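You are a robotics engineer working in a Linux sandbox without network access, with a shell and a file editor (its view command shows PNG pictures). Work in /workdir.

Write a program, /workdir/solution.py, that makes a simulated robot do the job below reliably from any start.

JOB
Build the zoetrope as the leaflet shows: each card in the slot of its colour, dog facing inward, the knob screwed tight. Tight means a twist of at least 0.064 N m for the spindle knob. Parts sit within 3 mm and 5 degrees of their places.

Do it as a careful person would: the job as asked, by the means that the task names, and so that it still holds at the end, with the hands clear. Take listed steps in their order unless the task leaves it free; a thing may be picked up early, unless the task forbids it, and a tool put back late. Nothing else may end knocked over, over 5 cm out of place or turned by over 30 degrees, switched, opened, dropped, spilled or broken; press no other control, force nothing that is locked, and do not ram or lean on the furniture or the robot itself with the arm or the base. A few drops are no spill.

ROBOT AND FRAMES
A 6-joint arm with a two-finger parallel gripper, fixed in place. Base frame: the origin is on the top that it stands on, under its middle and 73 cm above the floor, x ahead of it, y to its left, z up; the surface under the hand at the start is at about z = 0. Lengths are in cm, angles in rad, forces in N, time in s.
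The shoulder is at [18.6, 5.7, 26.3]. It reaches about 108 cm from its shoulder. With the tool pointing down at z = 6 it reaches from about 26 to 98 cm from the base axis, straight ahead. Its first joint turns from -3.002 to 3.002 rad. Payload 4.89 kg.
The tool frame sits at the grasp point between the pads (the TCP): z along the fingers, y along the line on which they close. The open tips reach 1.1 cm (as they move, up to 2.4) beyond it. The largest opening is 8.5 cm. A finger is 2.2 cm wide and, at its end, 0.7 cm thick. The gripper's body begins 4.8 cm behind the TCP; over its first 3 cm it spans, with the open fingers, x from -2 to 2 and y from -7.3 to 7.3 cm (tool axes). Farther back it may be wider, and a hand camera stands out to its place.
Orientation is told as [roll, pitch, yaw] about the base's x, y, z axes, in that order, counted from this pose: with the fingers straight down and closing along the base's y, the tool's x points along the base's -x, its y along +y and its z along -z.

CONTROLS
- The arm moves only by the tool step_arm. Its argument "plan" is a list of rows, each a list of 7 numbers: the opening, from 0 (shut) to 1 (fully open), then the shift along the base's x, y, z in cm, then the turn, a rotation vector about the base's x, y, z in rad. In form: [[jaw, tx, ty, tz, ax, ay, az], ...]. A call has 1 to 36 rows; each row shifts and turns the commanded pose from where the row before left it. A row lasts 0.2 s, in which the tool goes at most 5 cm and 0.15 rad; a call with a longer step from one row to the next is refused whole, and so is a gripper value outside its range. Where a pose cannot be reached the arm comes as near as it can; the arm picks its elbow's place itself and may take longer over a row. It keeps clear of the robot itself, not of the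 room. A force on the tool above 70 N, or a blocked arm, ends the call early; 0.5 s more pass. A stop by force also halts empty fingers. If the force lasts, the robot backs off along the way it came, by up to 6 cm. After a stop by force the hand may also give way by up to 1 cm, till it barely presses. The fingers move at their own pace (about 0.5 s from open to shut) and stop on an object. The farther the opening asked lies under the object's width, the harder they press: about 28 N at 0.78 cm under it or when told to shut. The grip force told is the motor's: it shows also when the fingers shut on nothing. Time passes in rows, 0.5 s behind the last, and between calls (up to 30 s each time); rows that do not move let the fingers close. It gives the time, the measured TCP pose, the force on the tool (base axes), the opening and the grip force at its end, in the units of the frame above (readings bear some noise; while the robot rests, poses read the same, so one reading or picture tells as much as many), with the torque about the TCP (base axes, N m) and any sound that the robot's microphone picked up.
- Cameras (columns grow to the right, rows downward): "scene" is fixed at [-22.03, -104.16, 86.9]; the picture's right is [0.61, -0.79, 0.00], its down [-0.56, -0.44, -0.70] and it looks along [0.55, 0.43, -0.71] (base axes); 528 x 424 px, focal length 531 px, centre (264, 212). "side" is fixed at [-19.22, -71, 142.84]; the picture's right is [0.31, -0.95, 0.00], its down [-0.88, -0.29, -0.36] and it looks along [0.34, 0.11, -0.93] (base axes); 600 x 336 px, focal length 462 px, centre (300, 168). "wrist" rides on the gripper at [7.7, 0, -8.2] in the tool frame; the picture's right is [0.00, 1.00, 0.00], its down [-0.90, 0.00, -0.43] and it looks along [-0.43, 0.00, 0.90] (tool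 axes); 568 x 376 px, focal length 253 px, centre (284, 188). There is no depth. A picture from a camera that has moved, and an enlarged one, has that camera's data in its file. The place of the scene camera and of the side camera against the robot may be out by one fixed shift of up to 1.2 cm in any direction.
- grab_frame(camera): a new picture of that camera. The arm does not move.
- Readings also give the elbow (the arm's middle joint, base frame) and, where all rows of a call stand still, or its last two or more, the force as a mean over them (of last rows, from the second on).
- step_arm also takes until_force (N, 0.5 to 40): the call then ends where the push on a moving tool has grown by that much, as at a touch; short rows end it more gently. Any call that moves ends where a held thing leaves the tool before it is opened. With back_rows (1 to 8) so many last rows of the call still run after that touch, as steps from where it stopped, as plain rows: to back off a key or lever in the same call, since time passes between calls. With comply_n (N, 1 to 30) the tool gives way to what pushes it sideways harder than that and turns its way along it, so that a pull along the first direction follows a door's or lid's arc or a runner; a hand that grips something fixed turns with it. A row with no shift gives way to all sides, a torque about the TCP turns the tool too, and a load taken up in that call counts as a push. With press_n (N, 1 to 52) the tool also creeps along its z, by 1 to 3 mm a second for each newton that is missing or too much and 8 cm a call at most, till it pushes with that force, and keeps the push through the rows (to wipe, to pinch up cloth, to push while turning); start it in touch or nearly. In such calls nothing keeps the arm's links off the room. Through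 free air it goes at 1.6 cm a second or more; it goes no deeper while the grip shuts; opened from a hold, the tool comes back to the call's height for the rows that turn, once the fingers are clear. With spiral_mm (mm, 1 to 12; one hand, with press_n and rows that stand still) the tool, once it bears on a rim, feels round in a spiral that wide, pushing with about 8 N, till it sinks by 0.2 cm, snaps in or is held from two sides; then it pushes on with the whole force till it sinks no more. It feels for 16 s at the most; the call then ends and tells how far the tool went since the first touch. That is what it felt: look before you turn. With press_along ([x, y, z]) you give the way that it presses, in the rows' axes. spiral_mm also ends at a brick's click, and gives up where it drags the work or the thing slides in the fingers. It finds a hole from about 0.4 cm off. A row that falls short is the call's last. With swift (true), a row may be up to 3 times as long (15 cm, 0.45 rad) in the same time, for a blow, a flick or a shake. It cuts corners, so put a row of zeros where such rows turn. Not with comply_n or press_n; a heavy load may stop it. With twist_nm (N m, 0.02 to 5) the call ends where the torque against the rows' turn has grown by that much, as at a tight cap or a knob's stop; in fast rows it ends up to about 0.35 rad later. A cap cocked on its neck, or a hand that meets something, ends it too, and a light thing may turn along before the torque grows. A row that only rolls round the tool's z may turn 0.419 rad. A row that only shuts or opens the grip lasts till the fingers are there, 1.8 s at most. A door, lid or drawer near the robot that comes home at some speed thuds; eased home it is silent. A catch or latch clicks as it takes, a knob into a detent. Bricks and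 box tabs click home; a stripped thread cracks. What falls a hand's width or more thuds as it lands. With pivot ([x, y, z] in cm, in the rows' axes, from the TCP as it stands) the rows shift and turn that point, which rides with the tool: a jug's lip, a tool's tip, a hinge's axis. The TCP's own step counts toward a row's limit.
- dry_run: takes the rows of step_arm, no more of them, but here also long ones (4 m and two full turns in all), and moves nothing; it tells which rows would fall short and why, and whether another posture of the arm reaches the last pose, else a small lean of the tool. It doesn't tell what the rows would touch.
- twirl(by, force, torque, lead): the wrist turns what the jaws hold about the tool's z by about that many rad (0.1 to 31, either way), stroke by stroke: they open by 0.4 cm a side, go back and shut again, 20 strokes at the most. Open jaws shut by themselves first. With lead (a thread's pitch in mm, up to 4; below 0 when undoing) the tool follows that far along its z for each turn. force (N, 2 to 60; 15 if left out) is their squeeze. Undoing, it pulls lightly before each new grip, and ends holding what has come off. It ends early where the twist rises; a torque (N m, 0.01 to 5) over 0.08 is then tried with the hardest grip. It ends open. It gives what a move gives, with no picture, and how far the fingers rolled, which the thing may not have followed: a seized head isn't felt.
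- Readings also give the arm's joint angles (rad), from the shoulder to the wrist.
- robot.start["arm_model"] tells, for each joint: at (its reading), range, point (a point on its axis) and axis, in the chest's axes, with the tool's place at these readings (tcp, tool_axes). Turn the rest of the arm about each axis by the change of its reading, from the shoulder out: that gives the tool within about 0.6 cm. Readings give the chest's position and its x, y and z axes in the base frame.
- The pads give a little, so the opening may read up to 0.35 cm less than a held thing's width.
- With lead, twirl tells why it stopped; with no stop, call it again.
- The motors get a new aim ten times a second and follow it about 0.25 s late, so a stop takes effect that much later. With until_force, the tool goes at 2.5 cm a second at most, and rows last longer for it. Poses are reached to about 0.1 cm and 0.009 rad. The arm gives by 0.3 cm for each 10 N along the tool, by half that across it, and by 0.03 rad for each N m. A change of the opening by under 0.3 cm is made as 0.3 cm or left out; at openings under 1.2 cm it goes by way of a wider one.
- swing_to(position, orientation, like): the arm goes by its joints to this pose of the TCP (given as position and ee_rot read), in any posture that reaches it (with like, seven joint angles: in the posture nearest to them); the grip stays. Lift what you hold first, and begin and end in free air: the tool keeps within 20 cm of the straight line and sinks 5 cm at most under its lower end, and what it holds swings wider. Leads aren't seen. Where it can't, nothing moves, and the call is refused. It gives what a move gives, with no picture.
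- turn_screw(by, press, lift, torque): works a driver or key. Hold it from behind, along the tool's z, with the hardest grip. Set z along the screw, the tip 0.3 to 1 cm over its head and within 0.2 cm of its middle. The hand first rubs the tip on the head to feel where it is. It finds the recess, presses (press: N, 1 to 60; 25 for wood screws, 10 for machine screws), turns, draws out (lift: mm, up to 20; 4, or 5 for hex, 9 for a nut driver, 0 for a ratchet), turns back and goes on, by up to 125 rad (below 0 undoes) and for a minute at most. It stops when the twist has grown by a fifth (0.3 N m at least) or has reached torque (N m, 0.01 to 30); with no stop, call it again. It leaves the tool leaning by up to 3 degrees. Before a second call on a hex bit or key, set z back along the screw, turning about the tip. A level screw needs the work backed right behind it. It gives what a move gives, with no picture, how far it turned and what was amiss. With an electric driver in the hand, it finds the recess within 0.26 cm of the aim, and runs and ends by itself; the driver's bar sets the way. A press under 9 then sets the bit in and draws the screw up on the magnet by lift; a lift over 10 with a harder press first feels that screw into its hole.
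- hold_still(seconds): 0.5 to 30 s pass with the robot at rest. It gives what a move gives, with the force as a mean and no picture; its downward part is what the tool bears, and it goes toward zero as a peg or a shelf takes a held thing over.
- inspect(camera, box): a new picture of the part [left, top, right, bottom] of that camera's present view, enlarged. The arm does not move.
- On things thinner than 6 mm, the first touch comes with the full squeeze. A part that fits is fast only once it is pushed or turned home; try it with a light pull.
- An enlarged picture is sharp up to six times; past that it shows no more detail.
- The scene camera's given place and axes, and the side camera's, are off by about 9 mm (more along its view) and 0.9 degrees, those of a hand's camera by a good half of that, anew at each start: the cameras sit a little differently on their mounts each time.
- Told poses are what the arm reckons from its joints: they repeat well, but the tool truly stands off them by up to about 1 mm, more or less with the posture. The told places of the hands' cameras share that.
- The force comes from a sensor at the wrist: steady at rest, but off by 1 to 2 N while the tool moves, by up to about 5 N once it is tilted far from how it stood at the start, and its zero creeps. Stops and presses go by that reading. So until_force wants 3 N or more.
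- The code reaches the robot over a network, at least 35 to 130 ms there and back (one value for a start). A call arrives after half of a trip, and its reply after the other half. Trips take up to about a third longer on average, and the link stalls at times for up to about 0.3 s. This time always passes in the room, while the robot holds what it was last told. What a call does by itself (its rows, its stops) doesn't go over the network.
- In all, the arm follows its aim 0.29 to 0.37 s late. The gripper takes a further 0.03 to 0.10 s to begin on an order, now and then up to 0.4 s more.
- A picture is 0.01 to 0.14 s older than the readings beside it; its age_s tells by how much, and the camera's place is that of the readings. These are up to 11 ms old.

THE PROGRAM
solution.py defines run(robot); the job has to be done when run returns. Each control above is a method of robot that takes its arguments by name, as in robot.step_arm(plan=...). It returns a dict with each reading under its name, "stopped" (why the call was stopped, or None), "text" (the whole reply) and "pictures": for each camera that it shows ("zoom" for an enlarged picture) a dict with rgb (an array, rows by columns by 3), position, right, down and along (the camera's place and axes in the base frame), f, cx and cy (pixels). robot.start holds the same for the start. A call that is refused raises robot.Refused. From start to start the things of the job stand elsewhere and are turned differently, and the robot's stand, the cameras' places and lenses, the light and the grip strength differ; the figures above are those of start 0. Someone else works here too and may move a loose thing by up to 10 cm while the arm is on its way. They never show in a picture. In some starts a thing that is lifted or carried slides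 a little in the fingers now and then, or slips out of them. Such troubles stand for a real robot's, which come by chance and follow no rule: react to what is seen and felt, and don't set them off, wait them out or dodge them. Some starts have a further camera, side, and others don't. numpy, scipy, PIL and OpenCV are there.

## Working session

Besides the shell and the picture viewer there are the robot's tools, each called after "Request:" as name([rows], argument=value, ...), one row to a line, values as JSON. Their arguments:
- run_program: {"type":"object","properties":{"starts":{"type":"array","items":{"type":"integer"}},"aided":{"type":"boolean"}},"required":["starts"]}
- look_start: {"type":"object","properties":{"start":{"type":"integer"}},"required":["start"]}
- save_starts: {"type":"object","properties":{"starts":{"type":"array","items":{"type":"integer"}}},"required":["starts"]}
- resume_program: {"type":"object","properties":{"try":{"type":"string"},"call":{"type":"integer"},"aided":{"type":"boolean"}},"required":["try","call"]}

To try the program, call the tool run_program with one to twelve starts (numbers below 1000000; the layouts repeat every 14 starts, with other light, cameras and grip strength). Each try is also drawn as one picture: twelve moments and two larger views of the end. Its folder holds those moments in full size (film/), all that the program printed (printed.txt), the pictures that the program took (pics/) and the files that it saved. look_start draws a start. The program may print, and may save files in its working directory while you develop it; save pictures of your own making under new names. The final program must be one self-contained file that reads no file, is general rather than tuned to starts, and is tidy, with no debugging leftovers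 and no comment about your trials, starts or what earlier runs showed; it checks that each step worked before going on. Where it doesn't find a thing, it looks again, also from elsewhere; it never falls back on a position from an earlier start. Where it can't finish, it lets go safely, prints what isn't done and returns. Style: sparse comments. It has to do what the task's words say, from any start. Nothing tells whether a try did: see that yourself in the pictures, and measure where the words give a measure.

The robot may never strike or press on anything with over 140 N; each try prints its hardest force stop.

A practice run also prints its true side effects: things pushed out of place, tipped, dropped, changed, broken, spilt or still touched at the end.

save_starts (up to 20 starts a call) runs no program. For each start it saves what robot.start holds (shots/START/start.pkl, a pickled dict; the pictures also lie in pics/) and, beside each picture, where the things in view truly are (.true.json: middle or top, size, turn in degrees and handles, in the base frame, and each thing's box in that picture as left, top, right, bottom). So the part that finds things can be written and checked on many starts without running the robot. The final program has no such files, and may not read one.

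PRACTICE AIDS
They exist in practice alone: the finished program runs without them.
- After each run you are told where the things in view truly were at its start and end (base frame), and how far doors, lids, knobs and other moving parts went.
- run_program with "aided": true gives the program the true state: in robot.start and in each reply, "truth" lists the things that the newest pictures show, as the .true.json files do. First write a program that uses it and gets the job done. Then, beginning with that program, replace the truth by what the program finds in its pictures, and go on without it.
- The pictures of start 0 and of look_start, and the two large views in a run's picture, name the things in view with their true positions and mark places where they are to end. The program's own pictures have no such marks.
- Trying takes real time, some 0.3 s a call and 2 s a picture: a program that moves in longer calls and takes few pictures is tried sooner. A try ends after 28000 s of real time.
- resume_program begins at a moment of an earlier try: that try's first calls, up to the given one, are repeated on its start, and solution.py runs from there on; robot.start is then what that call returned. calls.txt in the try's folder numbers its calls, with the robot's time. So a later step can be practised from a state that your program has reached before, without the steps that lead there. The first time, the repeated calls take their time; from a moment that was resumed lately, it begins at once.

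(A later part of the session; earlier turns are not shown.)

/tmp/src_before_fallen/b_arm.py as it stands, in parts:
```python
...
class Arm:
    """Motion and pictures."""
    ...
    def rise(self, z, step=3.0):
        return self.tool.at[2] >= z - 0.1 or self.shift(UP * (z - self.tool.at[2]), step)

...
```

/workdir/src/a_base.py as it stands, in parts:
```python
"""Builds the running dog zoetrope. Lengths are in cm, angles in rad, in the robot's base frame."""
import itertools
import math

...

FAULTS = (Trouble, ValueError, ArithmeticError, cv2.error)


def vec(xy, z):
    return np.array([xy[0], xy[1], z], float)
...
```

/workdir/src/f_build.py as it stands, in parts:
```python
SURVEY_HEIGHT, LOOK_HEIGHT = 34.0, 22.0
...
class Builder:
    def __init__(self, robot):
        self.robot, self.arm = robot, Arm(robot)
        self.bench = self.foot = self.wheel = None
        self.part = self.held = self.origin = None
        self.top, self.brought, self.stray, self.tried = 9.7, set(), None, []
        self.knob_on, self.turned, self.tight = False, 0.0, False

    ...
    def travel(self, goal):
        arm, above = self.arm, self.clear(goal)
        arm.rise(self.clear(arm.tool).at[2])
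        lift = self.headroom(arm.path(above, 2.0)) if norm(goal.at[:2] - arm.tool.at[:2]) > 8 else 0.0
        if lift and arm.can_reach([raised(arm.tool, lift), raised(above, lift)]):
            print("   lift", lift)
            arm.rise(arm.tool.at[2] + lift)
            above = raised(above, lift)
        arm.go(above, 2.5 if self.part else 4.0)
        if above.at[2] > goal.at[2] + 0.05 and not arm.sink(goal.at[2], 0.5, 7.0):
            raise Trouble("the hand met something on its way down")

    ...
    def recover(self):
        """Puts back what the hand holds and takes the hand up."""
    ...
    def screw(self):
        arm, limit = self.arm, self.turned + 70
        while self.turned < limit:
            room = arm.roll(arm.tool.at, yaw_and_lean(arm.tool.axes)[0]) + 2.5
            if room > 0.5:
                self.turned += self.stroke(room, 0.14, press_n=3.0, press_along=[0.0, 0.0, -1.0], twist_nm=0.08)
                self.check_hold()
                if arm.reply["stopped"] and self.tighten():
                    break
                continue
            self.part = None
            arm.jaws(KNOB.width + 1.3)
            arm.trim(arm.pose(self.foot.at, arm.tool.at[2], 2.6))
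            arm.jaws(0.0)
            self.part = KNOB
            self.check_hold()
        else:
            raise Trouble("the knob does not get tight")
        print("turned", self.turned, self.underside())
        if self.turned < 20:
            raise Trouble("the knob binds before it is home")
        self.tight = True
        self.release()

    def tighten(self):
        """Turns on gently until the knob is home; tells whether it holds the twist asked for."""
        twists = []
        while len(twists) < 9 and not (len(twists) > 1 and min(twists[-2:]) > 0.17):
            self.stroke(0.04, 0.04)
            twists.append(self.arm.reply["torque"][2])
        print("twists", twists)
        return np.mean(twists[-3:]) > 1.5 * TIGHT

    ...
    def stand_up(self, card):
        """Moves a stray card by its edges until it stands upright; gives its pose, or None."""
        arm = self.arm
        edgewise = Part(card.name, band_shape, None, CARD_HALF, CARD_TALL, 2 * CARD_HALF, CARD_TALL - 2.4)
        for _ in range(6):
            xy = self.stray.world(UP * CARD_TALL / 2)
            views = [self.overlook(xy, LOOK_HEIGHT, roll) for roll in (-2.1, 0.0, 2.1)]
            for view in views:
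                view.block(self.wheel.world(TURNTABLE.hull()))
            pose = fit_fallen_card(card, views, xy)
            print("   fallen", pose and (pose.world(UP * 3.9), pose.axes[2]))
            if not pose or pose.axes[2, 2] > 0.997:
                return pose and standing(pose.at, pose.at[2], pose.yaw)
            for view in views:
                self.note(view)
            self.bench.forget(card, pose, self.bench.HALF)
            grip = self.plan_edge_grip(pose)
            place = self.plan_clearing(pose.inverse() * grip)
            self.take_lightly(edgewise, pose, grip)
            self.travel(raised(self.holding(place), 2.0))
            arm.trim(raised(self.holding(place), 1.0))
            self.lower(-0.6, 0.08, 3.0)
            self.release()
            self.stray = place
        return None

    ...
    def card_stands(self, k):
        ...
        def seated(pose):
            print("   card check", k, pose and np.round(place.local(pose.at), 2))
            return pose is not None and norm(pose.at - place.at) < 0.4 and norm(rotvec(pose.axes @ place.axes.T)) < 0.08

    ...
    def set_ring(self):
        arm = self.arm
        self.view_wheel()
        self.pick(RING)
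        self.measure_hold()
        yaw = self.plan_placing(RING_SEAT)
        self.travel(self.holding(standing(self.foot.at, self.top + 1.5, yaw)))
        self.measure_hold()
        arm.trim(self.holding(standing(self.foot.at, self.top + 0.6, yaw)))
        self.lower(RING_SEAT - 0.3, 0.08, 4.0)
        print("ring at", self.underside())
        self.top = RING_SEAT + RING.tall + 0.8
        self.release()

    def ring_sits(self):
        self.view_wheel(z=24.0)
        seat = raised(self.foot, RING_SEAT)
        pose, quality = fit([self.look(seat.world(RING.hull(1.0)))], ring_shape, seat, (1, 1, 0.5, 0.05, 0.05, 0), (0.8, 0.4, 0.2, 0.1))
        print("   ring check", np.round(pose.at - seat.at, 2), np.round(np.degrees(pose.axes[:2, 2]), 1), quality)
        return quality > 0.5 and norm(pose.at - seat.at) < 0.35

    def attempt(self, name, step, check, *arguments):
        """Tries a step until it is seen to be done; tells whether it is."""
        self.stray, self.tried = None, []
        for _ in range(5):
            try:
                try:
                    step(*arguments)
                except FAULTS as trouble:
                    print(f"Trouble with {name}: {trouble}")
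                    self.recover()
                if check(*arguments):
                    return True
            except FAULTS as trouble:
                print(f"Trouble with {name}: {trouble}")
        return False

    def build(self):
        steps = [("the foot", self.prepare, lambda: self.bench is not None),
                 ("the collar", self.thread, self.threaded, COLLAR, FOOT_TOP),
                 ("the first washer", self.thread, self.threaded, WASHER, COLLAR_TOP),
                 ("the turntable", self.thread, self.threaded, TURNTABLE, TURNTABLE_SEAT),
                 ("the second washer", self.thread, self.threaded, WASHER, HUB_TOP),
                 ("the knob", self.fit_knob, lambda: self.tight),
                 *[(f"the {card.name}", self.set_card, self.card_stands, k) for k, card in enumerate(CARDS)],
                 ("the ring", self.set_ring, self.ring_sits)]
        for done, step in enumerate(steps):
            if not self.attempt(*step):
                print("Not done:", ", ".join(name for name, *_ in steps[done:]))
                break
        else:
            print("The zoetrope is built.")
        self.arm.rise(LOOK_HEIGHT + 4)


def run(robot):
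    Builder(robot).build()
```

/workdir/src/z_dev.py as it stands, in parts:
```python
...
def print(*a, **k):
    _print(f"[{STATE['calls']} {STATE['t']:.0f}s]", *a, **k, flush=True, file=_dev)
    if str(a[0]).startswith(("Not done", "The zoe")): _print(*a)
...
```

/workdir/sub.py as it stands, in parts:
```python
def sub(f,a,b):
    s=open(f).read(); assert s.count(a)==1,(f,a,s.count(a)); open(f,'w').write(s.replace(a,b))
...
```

```bash
cd /workdir; seg(){ awk -F'[][ ]' -v a=$2 -v b=$3 '$2>=a && $2<=b' runs/042_start$1/dev.txt | cut -c1-175; echo; }; seg 75 95 125; seg 81 160 200
```

```text
[95 109s]    lifted 2.37 43.7
[99 113s]      fit foot_shape [ 14.7  -60.57   0.  ] q=1.00
[100 113s]      fit <lambda> [ 14.66 -60.62  11.35] q=0.84
[100 113s]      hold change [ 0.01 -0.01 -0.01] [-0.    0.42  0.  ] w 2.37
[100 113s]      truth bearing collar [0.04 0.02 0.01] tilt 0 mine 0.2
[113 130s]      lower 7.4 True 7.44 [-0.3 -0.9 -0.9]
[114 133s]    ! ['stopped in row 11: the force on the tool changed by as much as was ask'] [14.71, -60.59, 6.68] F [-0.3, -0.5, 0.8] w 0.81
[114 133s] Trouble with the collar: it slipped out of the fingers
[114 133s]  > recover
[121 140s]    NOTE after collar | bearing collar [14.7, -60.7, 2.9] 0
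[123 142s]      fit foot_shape [ 14.69 -60.61   0.  ] q=1.00
[124 142s]      fit collar_shape [ 14.67 -60.66   2.  ] q=0.78
[124 142s]      fit knob_shape [ 14.77 -61.17   2.  ] q=0.00
[124 142s]    threaded collar True
[124 142s]  > thread washer 3.8

[175 169s]    grip (array([ 20.39, -97.58,   3.58]), -2.85, array([ 0.11, -0.34]))
[178 176s]      fit sector_shape [ 20.75 -98.44  -0.01] q=1.00
[178 176s]  > take turntable [ 20.75 -98.44  -0.01] [ 20.5  -97.66   3.58]
[182 184s] Trouble with the turntable: the jaws shut to 1.88 cm, which is not the turntable
[182 184s]  > recover
[188 194s]      fit foot_shape [ 16.22 -49.52   0.  ] q=1.00
[189 194s]      fit sector_shape [ 17.31 -49.91   4.12] q=0.11
[191 198s]      fit foot_shape [ 16.22 -49.54   0.  ] q=1.00
[192 198s]      fit sector_shape [ 16.37 -48.55   4.1 ] q=0.11
[192 198s]    threaded turntable False
[192 198s]  > thread turntable 4.1
[199 203s]    located turntable [ 27.44 -96.36   0.  ] -117
```

```bash
cd /workdir; seg(){ awk -F'[][ ]' -v a=$2 -v b=$3 '$2>=a && $2<=b' runs/042_start$1/dev.txt | grep -v "fit <lambda>" | cut -c1-175; echo; }; seg 72 368 440; seg 83 580 645
```

```text
[370 579s]      fit sector_shape [ 51.86 -19.09   4.1 ] q=1.00
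[371 579s]      hold change [ 0.13 -0.   -0.08] [-0.    1.36  0.  ] w 0.28
[371 579s]      truth picture card [ 0.05 -0.04  0.02] tilt 0 mine 1.3
[378 592s]      lower 6.8 True 6.88 [ 0.2  0.2 -0.2]
[385 602s]    ! ['stopped in row 15: the force on the tool changed by as much as was ask'] [48.36, -24.97, 13.13] F [0.7, 0.1, 1.0] w 0.28
[385 602s]      lower 5.25 False 5.81 [0.7 0.1 1. ]
[386 602s]      hold change [ 0.12  0.   -0.06] [-0.    0.71 -0.  ] w 0.28
[386 602s]      truth picture card [ 0.11  0.   -0.07] tilt 2 mine 0.6
[386 602s]   the red card stopped 1.2 cm above its seat
[390 606s]      fit sector_shape [ 51.83 -19.05   4.12] q=0.99
[391 606s]      hold change [-0.06  0.    0.03] [-0.  -0.3 -0. ] w 0.28
[391 606s]      truth picture card [ 0.13 -0.13 -0.03] tilt 2 mine 0.2
[398 619s]      lower 6.8 True 6.76 [ 0.2 -0.2  0.1]
[405 629s]    ! ['stopped in row 14: the force on the tool changed by as much as was ask'] [48.36, -24.89, 13.11] F [-0.1, -0.1, 1.8] w 0.28
[405 629s]      lower 5.25 False 5.82 [-0.1 -0.1  1.8]
[406 629s]      hold change [ 0.  0. -0.] [-0.    0.02  0.  ] w 0.28
[406 629s]      truth picture card [ 0.05 -0.04 -0.02] tilt 2 mine 0.4
[406 629s]   the red card stopped 1.1 cm above its seat
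[410 633s]      fit sector_shape [ 51.88 -19.     4.12] q=0.99
[411 633s]      hold change [-0.01 -0.    0.  ] [ 0.   -0.06  0.  ] w 0.28
[411 633s]      truth picture card [ 0.04 -0.15 -0.04] tilt 2 mine 0.1
[414 641s]      lower 6.8 True 6.89 [ 0.1 -0.2  0.2]
[417 647s]    ! ['stopped in row 13: the force on the tool changed by as much as was ask'] [48.46, -24.94, 13.13] F [-0.4, -0.3, 1.0] w 0.28
[417 647s]      lower 5.25 False 5.84 [-0.4 -0.3  1. ]
[418 647s]      hold change [ 0.02 -0.   -0.01] [-0.    0.09 -0.  ] w 0.28
[418 647s]      truth picture card [ 0.06 -0.12 -0.05] tilt 2 mine 0.0
[418 647s]   the red card stopped 1.1 cm above its seat
[422 650s]      fit sector_shape [ 51.87 -19.07   4.13] q=0.99
[423 650s]      hold change [ 0.02  0.   -0.  ] [-0.    0.16 -0.  ] w 0.28
[423 650s]      truth picture card [ 0.11 -0.04 -0.08] tilt 2 mine 0.2
[430 663s]      lower 6.8 True 6.85 [ 0.  -0.2  0. ]
[437 674s]      lower 5.25 True 5.23 [-0.1 -0.1  0.3]
[438 676s]    ! ['stopped in row 10: the force on the tool changed by as much as was ask'] [48.2, -24.81, 11.87] F [-0.2, 0.0, 0.5] w 0.28
[438 676s]      lower 3.73 False 4.59 [-0.2  0.   0.5]

[585 739s]    lifted 0.27 28.7
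[588 744s]      fit sector_shape [ 64.58 -28.64   4.15] q=1.00
[589 744s]      hold change [-0.05 -0.   -0.02] [-0.    0.07 -0.  ] w 0.27
[589 744s]      truth picture card [-0.02 -0.14  0.01] tilt 0 mine 0.5
[595 755s]      lower 6.8 True 6.88 [ 0.   0.4 -0.2]
[597 760s]    ! ['stopped in row 16: the force on the tool changed by as much as was ask'] [58.2, -31.12, 13.13] F [-0.7, -0.1, -0.6] w 0.27
[597 760s]      lower 5.25 False 5.7 [-0.7 -0.1 -0.6]
[598 760s]      hold change [-0.03 -0.    0.  ] [-0.   -0.13  0.  ] w 0.27
[598 760s]      truth picture card [ 0.   -0.11  0.  ] tilt 0 mine 0.2
[598 760s]   the green card stopped 1.0 cm above its seat
[602 764s]      fit sector_shape [ 64.58 -28.68   4.17] q=1.00
[603 764s]      hold change [ 0.04  0.   -0.01] [0.   0.23 0.  ] w 0.27
[603 764s]      truth picture card [-0.04 -0.08 -0.01] tilt 0 mine 0.1
[606 771s]      lower 6.8 True 6.71 [-0.2  0.1  0.1]
[613 782s]    ! ['stopped in row 15: the force on the tool changed by as much as was ask'] [58.24, -31.26, 13.11] F [-0.2, 0.2, -0.6] w 0.27
[613 782s]      lower 5.25 False 5.69 [-0.2  0.2 -0.6]
[614 782s]      hold change [-0.09 -0.    0.04] [-0.   -0.52 -0.  ] w 0.27
[614 782s]      truth picture card [ 0.   -0.11  0.04] tilt 0 mine 0.4
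[614 782s]   the green card stopped 0.9 cm above its seat
[618 785s]      fit sector_shape [ 64.53 -28.69   4.17] q=1.00
[619 785s]      hold change [ 0.07  0.   -0.04] [ 0.    0.38 -0.  ] w 0.27
[619 785s]      truth picture card [ 0.03 -0.17  0.01] tilt 0 mine 0.3
[624 795s]      lower 6.8 True 6.69 [-0.1 -0.1  0. ]
[627 801s]    ! ['stopped in row 14: the force on the tool changed by as much as was ask'] [58.32, -31.46, 13.28] F [-0.1, 0.3, 1.4] w 0.27
[627 801s]      lower 5.25 False 5.86 [-0.1  0.3  1.4]
[628 801s]      hold change [ 0.02  0.   -0.01] [-0.    0.16  0.  ] w 0.27
[628 801s]      truth picture card [-0.02 -0.05  0.03] tilt 0 mine 0.2
[628 801s]   the green card stopped 1.1 cm above its seat
[632 804s]      fit sector_shape [ 64.59 -28.68   4.17] q=1.00
[633 804s]      hold change [-0. -0. -0.] [-0.   -0.07  0.  ] w 0.27
[633 804s]      truth picture card [-0.05 -0.1   0.02] tilt 0 mine 0.0
[636 812s]      lower 6.8 True 6.88 [-0.2  0.  -0.2]
[640 819s]      lower 5.25 True 5.34 [-0.2 -1.   0.1]
[641 821s]    ! ['stopped in row 10: the force on the tool changed by as much as was ask'] [58.24, -31.23, 11.99] F [-0.3, -0.5, 0.1] w 0.27
[641 821s]      lower 3.77 False 4.58 [-0.3 -0.5  0.1]
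```

```bash
cd /workdir; grep -hE "ring check|ring at" runs/042*/dev.txt runs/028*/dev.txt runs/025*/dev.txt | awk '/ring at/{a=$NF} /ring check/{print a, $0}' | cut -c1-110; grep -hE "twists|turned" runs/042*/dev.txt | cut -c1-110; ls runs/042_start72
```

```text
11.425537447658252 [811 1187s]    ring check [-0.12  0.14 -0.15] [-0.7  0. ] 0.7142857142857143
11.472428732941852 [722 1039s]    ring check [ 0.06  0.03 -0.08] [-0.3  0.2] 0.6788321167883211
11.418959136888832 [777 1104s]    ring check [-0.05 -0.13 -0.1 ] [-0.4 -0.2] 0.75
11.410362185869673 [748 1059s]    ring check [ 0.   -0.03 -0.12] [-0.3  0.1] 0.6546762589928058
11.541663832907277 [737 1031s]    ring check [-0.03  0.01 -0.07] [0.2 0.3] 0.7338129496402878
11.412861375824399 [792 1076s]    ring check [ 0.03 -0.02 -0.11] [-0.4 -0.1] 0.697841726618705
11.358281089534177 [796 1064s]    ring check [-0.16  0.08 -0.09] [-0.  0.] 0.7266187050359713
11.376086980381062 [737 1082s]    ring check [ 0.05  0.05 -0.1 ] [-0.1  0.2] 0.7253521126760564
11.577427867420635 [774 1113s]    ring check [ 0.1   0.11 -0.03] [-0.8  3. ] 0.8283582089552238
11.427019633030087 [813 1049s]    ring check [-0.09 -0.07 -0.07] [-0.7  0.3] 0.7304964539007093
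11.64474063295494 [777 1010s]    ring check [-0.03  0.01 -0.01] [-0.2  0. ] 0.7285714285714285
11.416013798927823 [863 1109s]    ring check [-0.15  0.01 -0.1 ] [-0.6  0. ] 0.7132352941176471
11.566550530105104 [774 1098s]    ring check [-0.01  0.1  -0.03] [-0.5  0.1] 0.7246376811594203
11.417050090723903 [819 1105s]    ring check [-0.06  0.09 -0.04] [-0.2  0.3] 0.7352941176470589
11.445551702920634 [708 1024s]    ring check [-0.06 -0.01 -0.05] [-0.7  0.3] 0.7
11.610045367947379 [742 1020s]    ring check [ 0.11  0.01 -0.09] [-0.2  0.6] 0.6439393939393939
11.459531469277938 [764 1103s]    ring check [-0.04 -0.09 -0.07] [-0.3 -0. ] 0.6906474820143885
11.466120977932516 [772 1048s]    ring check [-0.05 -0.05 -0.09] [0.1 0. ] 0.6527777777777778
11.501302011077625 [816 1141s]    ring check [-0.02  0.02 -0.09] [-0.3 -0.1] 0.7
11.419114220451739 [912 1274s]    ring check [-0.02 -0.04 -0.09] [-0.   0.2] 0.6853146853146853
11.418222348682416 [758 1067s]    ring check [ 0.09  0.09 -0.11] [-0.5  0.4] 0.7007299270072993
11.482376589604966 [724 1022s]    ring check [ 0.02 -0.   -0.08] [-0.5  0.4] 0.6906474820143885
11.589233122260064 [789 1092s]    ring check [-0.04 -0.1  -0.04] [-0.2 -0.2] 0.7021276595744681
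11.505818447958564 [819 1097s]    ring check [-0.17 -0.02 -0.13] [-1.  -0.3] 0.7246376811594203
11.490532043096989 [918 1211s]    ring check [ 0.05  0.05 -0.07] [-0.5  0.4] 0.6985294117647058
11.462806092256038 [814 1162s]    ring check [-0.06  0.01 -0.09] [0.4 0.3] 0.6785714285714286
11.491001549901437 [885 1080s]    ring check [-0.1  -0.09 -0.03] [ 0.1 -0.4] 0.6805555555555556
11.525782173015056 [851 1149s]    ring check [-0.01 -0.06 -0.03] [-0.1 -0.5] 0.6319444444444444
11.431981210433097 [762 1091s]    ring check [-0.12 -0.06 -0.06] [-0.5 -0. ] 0.7720588235294118
11.422894689219552 [902 1189s]    ring check [-0.04 -0.01 -0.08] [-0.3 -0. ] 0.664179104477612
11.386070557567587 [814 1074s]    ring check [-0.09  0.03 -0.07] [ 0. -0.] 0.7152777777777778
11.431129876321194 [848 1141s]    ring check [ 0.04 -0.05  0.05] [-1.5 -0.2] 0.7394366197183099
11.369420158169932 [747 1037s]    ring check [-0.16  0.08 -0.04] [-0.8  0.7] 0.674074074074074
[342 538s] twists [0.09, 0.08, 0.09, 0.12, 0.11, 0.09, 0.22, 0.23]
[342 538s] turned 37.46317830631513 6.939114691639994
[334 509s] twists [0.05, 0.07, 0.08, 0.1, 0.12, 0.1, 0.12, 0.21, 0.17]
[334 509s] turned 37.40832565015409 6.730282550221134
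[323 501s] twists [0.1, 0.11, 0.13, 0.12, 0.24, 0.24]
[323 501s] turned 37.55499349889797 7.159532954112954
[360 530s] twists [0.14, 0.15, 0.13, 0.13, 0.26, 0.26]
[360 530s] turned 37.55126564914232 6.806482197211039
[316 484s] twists [0.09, 0.11, 0.1, 0.13, 0.25, 0.22]
[316 484s] turned 37.54326464880265 6.955117008137789
[347 505s] twists [0.12, 0.12, 0.15, 0.14, 0.15, 0.21, 0.23]
[347 505s] turned 37.5142861495535 6.904094372282305
[373 513s] twists [0.1, 0.11, 0.11, 0.11, 0.19, 0.18]
[373 513s] turned 37.52229615006269 7.068236489596491
[304 500s] twists [0.07, 0.09, 0.1, 0.11, 0.11, 0.12, 0.12, 0.24, 0.25]
[304 500s] turned 37.43828665022535 7.07826669698326
[319 506s] twists [0.15, 0.13, 0.14, 0.13, 0.24, 0.26]
[319 506s] turned 37.56522664685593 6.980805658185091
[391 517s] twists [0.11, 0.1, 0.09, 0.11, 0.11, 0.22, 0.19]
[391 517s] turned 37.486309650394944 7.30818934942678
[343 478s] twists [0.09, 0.1, 0.1, 0.11, 0.16, 0.23, 0.21]
[343 478s] turned 37.537305650247255 7.376016417538039
[414 517s] twists [0.11, 0.11, 0.11, 0.12, 0.12, 0.12, 0.25, 0.2]
[414 517s] turned 37.43899799984316 7.232718967706038
calls.txt
dev.txt
film
film.png
log.pkl
pics
printed.txt
solution.py
```

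View /workdir/runs/042_start72/film.png

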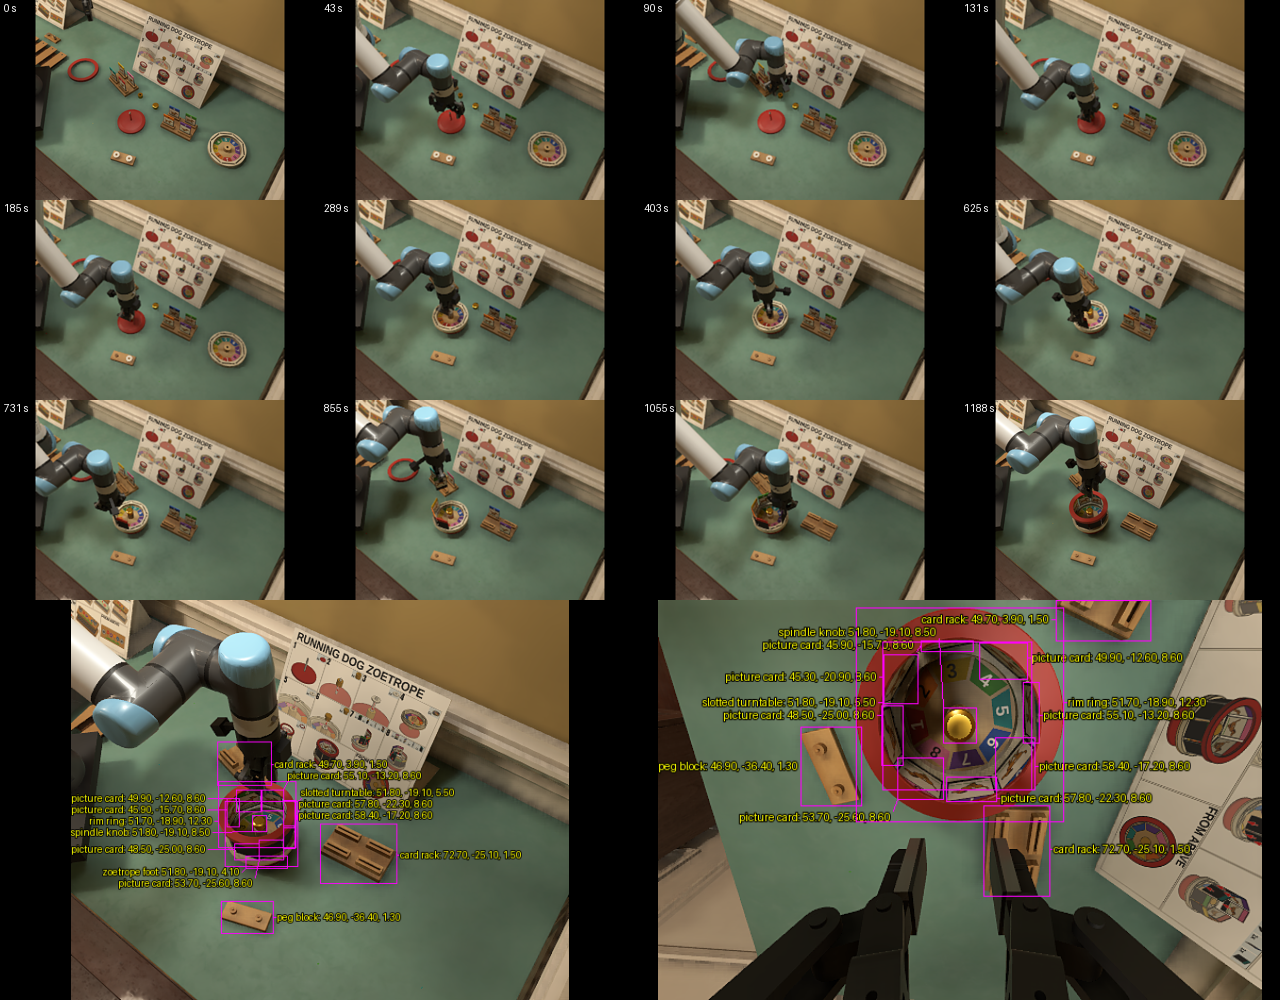

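```bash
cd /workdir; cat > /tmp/p.py <<'EOF'
import re
from sub import *
s=open(F).read()
for key in ('print("   lift"','print("turned"','print("twists"','print("   fallen"','print("   card check"','print("ring at"','print("   ring check"'):
    i=s.index(key); j=s.index("\n",i); s=s[:j]+"  # dev"+s[j:]
open(F,"w").write(s)
sub(F,'''        self.stray, self.tried = None, []
        for _ in range(5):
            try:
                try:
                    step(*arguments)
                except FAULTS as trouble:
                    print(f"Trouble with {name}: {trouble}")
                    self.recover()
                if check(*arguments):
                    return True
            except FAULTS as trouble:
                print(f"Trouble with {name}: {trouble}")
        return False
''','''        self.stray, self.tried = None, []
        for _ in range(5):
            if self.guarded(name, step, *arguments) is FAILED:
                self.guarded(name, self.recover)
            if self.guarded(name, check, *arguments) not in (FAILED, False):
                return True
        return False
''') if 0 else None
sub(F,'''        self.stray, self.tried = None, []
        for _ in range(5):
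            try:
                try:
                    step(*arguments)
                except FAULTS as trouble:
                    print(f"Trouble with {name}: {trouble}")
                    self.recover()
                if check(*arguments):
                    return True
            except FAULTS as trouble:
''','''        self.stray, self.tried = None, []
        for _ in range(5):
            try:
                try:
                    step(*arguments)
                except self.faults as trouble:
                    print(f"Trouble with {name}: {trouble}")
                    self.recover()
                if check(*arguments):
                    return True
            except self.faults as trouble:
''')
sub(F,'''        self.robot, self.arm = robot, Arm(robot)
''','''        self.robot, self.arm = robot, Arm(robot)
        self.faults = (Trouble, robot.Refused, ValueError, ArithmeticError, cv2.error)
''')
sub(A,'''FAULTS = (Trouble, ValueError, ArithmeticError, cv2.error)


''','')
sub(F,'''        self.arm.rise(LOOK_HEIGHT + 4)


def run''','''        with contextlib.suppress(*self.faults):
            self.arm.rise(LOOK_HEIGHT + 4)


def run''')
sub(A,"import itertools\n","import contextlib\nimport itertools\n")
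EOF
python /tmp/p.py
cat > mk.sh <<'EOF'
#!/bin/bash
cd /workdir; cat src/a_base.py src/b_arm.py src/c_fit.py src/d_parts.py src/e_spot.py src/f_build.py > solution.py
if [ "$1" = final ]; then sed -i '/  # dev$/d' solution.py; else cat src/z_dev.py >> solution.py; fi
python -c "import ast;ast.parse(open('solution.py').read())"; python -m pyflakes solution.py 2>/dev/null | head
EOF
./mk.sh final; awk 'length>125{print FILENAME":"FNR": "length}' src/[a-f]_*.py | tr '\n' ' '; python - <<'EOF'
import ast,re
s=open('/workdir/solution.py').read()
t=ast.parse(s)
names=set()
for n in ast.walk(t):
    if isinstance(n,(ast.FunctionDef,ast.ClassDef)): names.add(n.name)
    if isinstance(n,ast.Name) and isinstance(n.ctx,ast.Store): names.add(n.id)
    if isinstance(n,ast.Attribute) and isinstance(n.ctx,ast.Store): names.add(n.attr)
print("\nonce:",[n for n in names if len(re.findall(r'\b'+n+r'\b',s))<2])
for f in ast.walk(t):
    if isinstance(f,ast.FunctionDef):
        st={n.id for n in ast.walk(f) if isinstance(n,ast.Name) and isinstance(n.ctx,ast.Store)}|{a.arg for a in f.args.args}
        ld={n.id for n in ast.walk(f) if isinstance(n,ast.Name) and isinstance(n.ctx,ast.Load)}
        if st-ld-{'_','self'}: print(f.name,st-ld-{'_','self'})
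EOF
```

```text
src/a_base.py:42: 144 src/b_arm.py:56: 134 src/d_parts.py:83: 129 src/d_parts.py:87: 140 src/d_parts.py:93: 140 src/d_parts.py:111: 129 src/d_parts.py:121: 132 src/e_spot.py:64: 126 src/e_spot.py:86: 138 src/e_spot.py:113: 127 src/e_spot.py:140: 128 src/e_spot.py:197: 126 src/e_spot.py:207: 126 src/e_spot.py:217: 132 src/e_spot.py:245: 128 src/e_spot.py:247: 134 src/e_spot.py:311: 138 src/f_build.py:51: 131 src/f_build.py:126: 126 src/f_build.py:136: 133 src/f_build.py:231: 128 src/f_build.py:245: 141 src/f_build.py:250: 128 src/f_build.py:294: 132 src/f_build.py:342: 129 src/f_build.py:355: 135 src/f_build.py:378: 128 src/f_build.py:379: 133 src/f_build.py:480: 130 src/f_build.py:553: 157 src/f_build.py:619: 134 src/f_build.py:620: 132 src/f_build.py:628: 134 src/f_build.py:659: 134 src/f_build.py:725: 128 src/f_build.py:746: 136 
once: ['__mul__', 'RED']
sector_shape {'eye'}
```

```bash
cd /workdir; awk 'length>120{print FILENAME":"FNR": "$0}' src/[a-f]_*.py | sed 's/^src.//' | cut -c1-200
```

```text
a_base.py:42:     return np.stack(np.meshgrid(*[np.arange(-round(e / s), round(e / s) + 1) * s for e, s in spans], indexing="ij"), -1).reshape(-1, len(spans))
b_arm.py:56:         return Pose(vec(xy, z), attitude(self.mid_yaw(xy) + float(np.clip(roll, 0.1 - self.roll_limit, self.roll_limit - 0.1)), lean))
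b_arm.py:93:                 poses.append(Pose(p, attitude(self.mid_yaw(p) + roll0 + (roll - roll0) * t, lean0 + (lean - lean0) * t)))
b_arm.py:115:             poses += self.path(Pose(goal.at + vec(self.strain(goal.at) * spare, 0), goal.axes), 4.0, poses[-1])[::-6][::-1]
c_fit.py:60:         normal *= np.sign(np.sum(normal * (view.project(world + 0.01 * outward[keep] @ pose.axes.T) - pixels), 1))[:, None]
c_fit.py:121:     pixels, ahead = (view.project(np.einsum("pij,nj->pni", axes, q) + at[:, None]) for q in (points, points + 0.01 * along))
d_parts.py:31:     return [silhouette([(1.3, 0.0), (1.3, 0.3)], eye, kind), silhouette([(0.432, 0.06), (0.432, 0.27)], eye, kind, True, 24)]
d_parts.py:39:     return [silhouette([(8.09, 0.0), (8.09, 1.3)], eye, "red"), silhouette([(6.31, 0.72), (6.26, 1.24)], eye, "red", True)]
d_parts.py:83:     return box_outline((-CARD_HALF, -CARD_THICK / 2, CARD_TALL - CARD_BAND), (CARD_HALF, CARD_THICK / 2, CARD_TALL), eye, "step")
d_parts.py:87:     return band_shape(eye) + box_outline((-CARD_HALF, -CARD_THICK / 2, 0.0), (CARD_HALF, CARD_THICK / 2, CARD_TALL - CARD_BAND), eye, "any")
d_parts.py:93:     return [segment([x, -0.06, z], [x, 0.06, z], UP, "any", 5) for x, z in ((near, 0.0), (near, CARD_TALL - CARD_BAND), (-near, CARD_TALL))]
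d_parts.py:111:             return box(*[(-half - margin, half + margin) for half in (CARD_HALF, CARD_THICK / 2)], (-margin, CARD_TALL + margin))
d_parts.py:121: CARDS = [Part(f"{colour} card", band_shape, held_card_shape, CARD_HALF, CARD_TALL, CARD_THICK, 4.9, 1.6) for colour in COLOUR_NAMES]
e_spot.py:64:     return plan.peaks(plan.share(plan.warmth > 0.5, 0, 5.6) * (0.3 + 0.7 * plan.share(plan.warmth < 0.05, 7.5, 9.5)), 0.6, 10)
e_spot.py:70:     return plan.peaks(plan.share(red, 6.7, 7.8) * plan.share(plan.warmth < 0.05, 2, 5.4) * plan.share(~red, 9, 10), 0.4, 10)
e_spot.py:86:             match = np.einsum("rac,kac->k", seen, wheels) / np.sqrt(np.sum(seen ** 2) * ((wheels ** 2).sum(2) @ shown.sum((0, 2))) + 1e-9)
e_spot.py:110:     for pose, length, width, area in blobs(view, cv2.morphologyEx(brass.astype(np.uint8), cv2.MORPH_CLOSE, square), 1.1):
e_spot.py:113:                 found[part].append((area / length ** 2 * (1.0 if (width > 2.8) == (part is KNOB) else 0.3), standing(pose.at)))
e_spot.py:140:         near = [c for c in outlines if cv2.pointPolygonTest(c, tuple(view.project(rough.at)), True) > -2 * view.scale(rough.at)]
e_spot.py:144:         return np.concatenate([((view.project(rough.nudged(d).world(corners)) @ ways).max(0) - extent) / view.scale(rough.at)
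e_spot.py:177:         pixels = [np.clip(view.project(points).round(), 0, view.size - 1).astype(int) @ [1, view.size[0]] for view in views]
e_spot.py:197:             angles = np.clip(rng.normal(angles[order], 0.15 * size), (-np.inf, tilts[0], -np.inf), (np.inf, tilts[1], np.inf))
e_spot.py:207:     """How a card, last known as `held`, sits in the fingers, or None. It may have slid down or, if `knocked`, been tipped."""
e_spot.py:217:         moved = np.stack([points[..., 0] * np.cos(pitch) + points[..., 2] * np.sin(pitch) + x + z * down[0], points[..., 1] + 0 * x,
e_spot.py:221:         level[:, 0] = np.tanh(np.log(colours[:, 0].sum(-1) / (colours[:, 0, 4:].sum(-1).mean(-1, keepdims=True) + 1) + 0.1))
e_spot.py:237:         pose = likeliest(view, part.shape, [pose.nudged([0, 0, z, 0, 0, a]) for z, a in grid((1.2, 0.15), (0.34, 0.02))])
e_spot.py:245:         slides, spread = grid((0.6, 0.06), (1.0, 0.1), (0.18, 0.03)), (0.3, 0.3, 0.3, 0.1, 0.1, 0.1 if part is TURNTABLE else 0)
e_spot.py:247:     guess = likeliest(view, shape, [pads.nudged([x, 0, z, 0, pitch, 0]) for x, z, pitch in slides], np.abs(slides) @ [0.1, 0.04, 0.3])
e_spot.py:291:             self.walls = cv2.dilate(np.where(self.inland(depth < 12) < 17, np.minimum(2.5 * depth, 27), 0), np.ones((3, 3)))
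e_spot.py:311:         seen = [sighting[1:] for sighting in self.sightings if sighting[0] is part and norm(sighting[2].at[:2] - self.middle) < self.HALF]
e_spot.py:315:         group = max(groups, key=lambda g: min(sum(s[0] for s in g), 3) * math.exp(-norm(g[0][1].at[:2] - self.middle) / 25))
f_build.py:26:         grip = raised(grip, max(0.0, 0.04 - grip.world(box((-1.1, 1.1), (-3, 3), (tip_reach(2 * CARD_HALF),)))[:, 2].min()))
f_build.py:51:         return raised(tool, max(0.0, self.top + 1.3 + (self.part.tall - self.part.tips if self.part else 0.0) - self.lowest(tool)))
f_build.py:93:             return any(norm(pose.at - other.at) < 0.5 and pose.axes[:, 1] @ other.axes[:, 1] > 0.9 for other in self.tried)
f_build.py:126:             seen = spot_turntable(view, self.foot.at, 20, TURNTABLE_SEAT) if self.wheel else spot_foot(view, self.foot.at, 20)
f_build.py:136:         for roll, z, aside in ((0, 26, 0), (0, 12.5, 0), (1.4, 12.5, 0), (1.4, 30, 10), (1.4, 30, -10), (2.8, 26, 0), (2.8, 12.5, 0),
f_build.py:159:             x = solve(lambda d: np.concatenate(misfits(d)), x, [0.5] * 3 + [0.01] * 3 + [2, 2, 0.005], max(reach / 3, 0.02))
f_build.py:231:                     view = self.overlook(guess.world([0, 7 * side * np.sign(guess.local(self.foot.at)[1]), 0]), LOOK_HEIGHT + 2)
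f_build.py:245:             rough = likeliest(view, part.shape, [rough.nudged([x, y, 0, 0, 0, a]) for x, y, a in grid((0.4, 0.1), (0.4, 0.1), (0.08, 0.02))])
f_build.py:250:             guess = likeliest(view, kind.shape, [rough.nudged([x, y, 0, 0, 0, 0]) for x, y in grid((1.04, 0.08), (1.04, 0.08))])
f_build.py:294:             spots = [(pose.at + vec(7.15 * heading(a), 0), a + side) for a in np.arange(24) * PI / 12 for side in (PI / 2, -PI / 2)]
f_build.py:342:         return self.part is not None and self.arm.width > max(self.part.width - 0.6, 0.15) and self.arm.reply["finger_force"] > 4
f_build.py:355:                 grip = self.plan_grip(part, standing(rough.at[:2] - 6.1 * arm.outward(rough.at), SLOT_TOP - 0.5), LEANS + (0.64, 0.76))
f_build.py:378:         ways = [vec(-4.0 * heading(bearing(arm.outward(pose.at)) + a), 0) for a in sorted(np.linspace(-1.35, 1.35, 9), key=abs)]
f_build.py:379:         way = min(ways, key=lambda d: sum(crowding(Pose(over_rim.at + k * d, over_rim.axes), bodies, obstacles) / k for k in (1, 2)))
f_build.py:480:             pose = self.measure(part, raised(self.foot, seat) if part is not TURNTABLE else self.wheel or raised(self.foot, seat))
f_build.py:553:             planned = self.choose([(0, [grip_pose(card, rough.at + vec(2.2 * heading(yaw) + 3.3 * side * heading(yaw + PI / 2), 12.0 - card.tips), yaw, lean)
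f_build.py:619:         grips += [(4, grip) for angle in (1.2, PI / 2, 1.9) for height in (1.7, 3.9, 6.1) for grip in edge_grips(pose, angle, height)]
f_build.py:620:         chosen = self.choose([(cost + 6 * (1 + grip.axes[2, 2]) + crowding(grip, hand, obstacles), [grip]) for cost, grip in grips])
f_build.py:628:         flat = Pose([0.0, 0.0, CARD_THICK / 2], turn([-math.copysign(PI / 2, grip.axes[1, 2]), 0.0, 0.0])) * Pose(-UP * CARD_TALL / 2)
f_build.py:629:         for xy in itertools.islice((xy for xy in self.bench.clearings() if abs(bearing(self.arm.outward(xy))) < 1.75), 8):
f_build.py:659:             return self.within_reach(Pose(pose.at + vec(self.foot.at - eye + ray * (eye[2] - TURNTABLE_SEAT) / ray[2], 0), pose.axes))
f_build.py:725:         return seated(fit_card(card, [self.look(place.world(card.hull(1.0)))], place)) or seated(self.measure_card(card, place))
f_build.py:746:         pose, quality = fit([self.look(seat.world(RING.hull(1.0)))], ring_shape, seat, (1, 1, 0.5, 0.05, 0.05, 0), (0.8, 0.4, 0.2, 0.1))
f_build.py:747:         print("   ring check", np.round(pose.at - seat.at, 2), np.round(np.degrees(pose.axes[:2, 2]), 1), quality)  # dev
```

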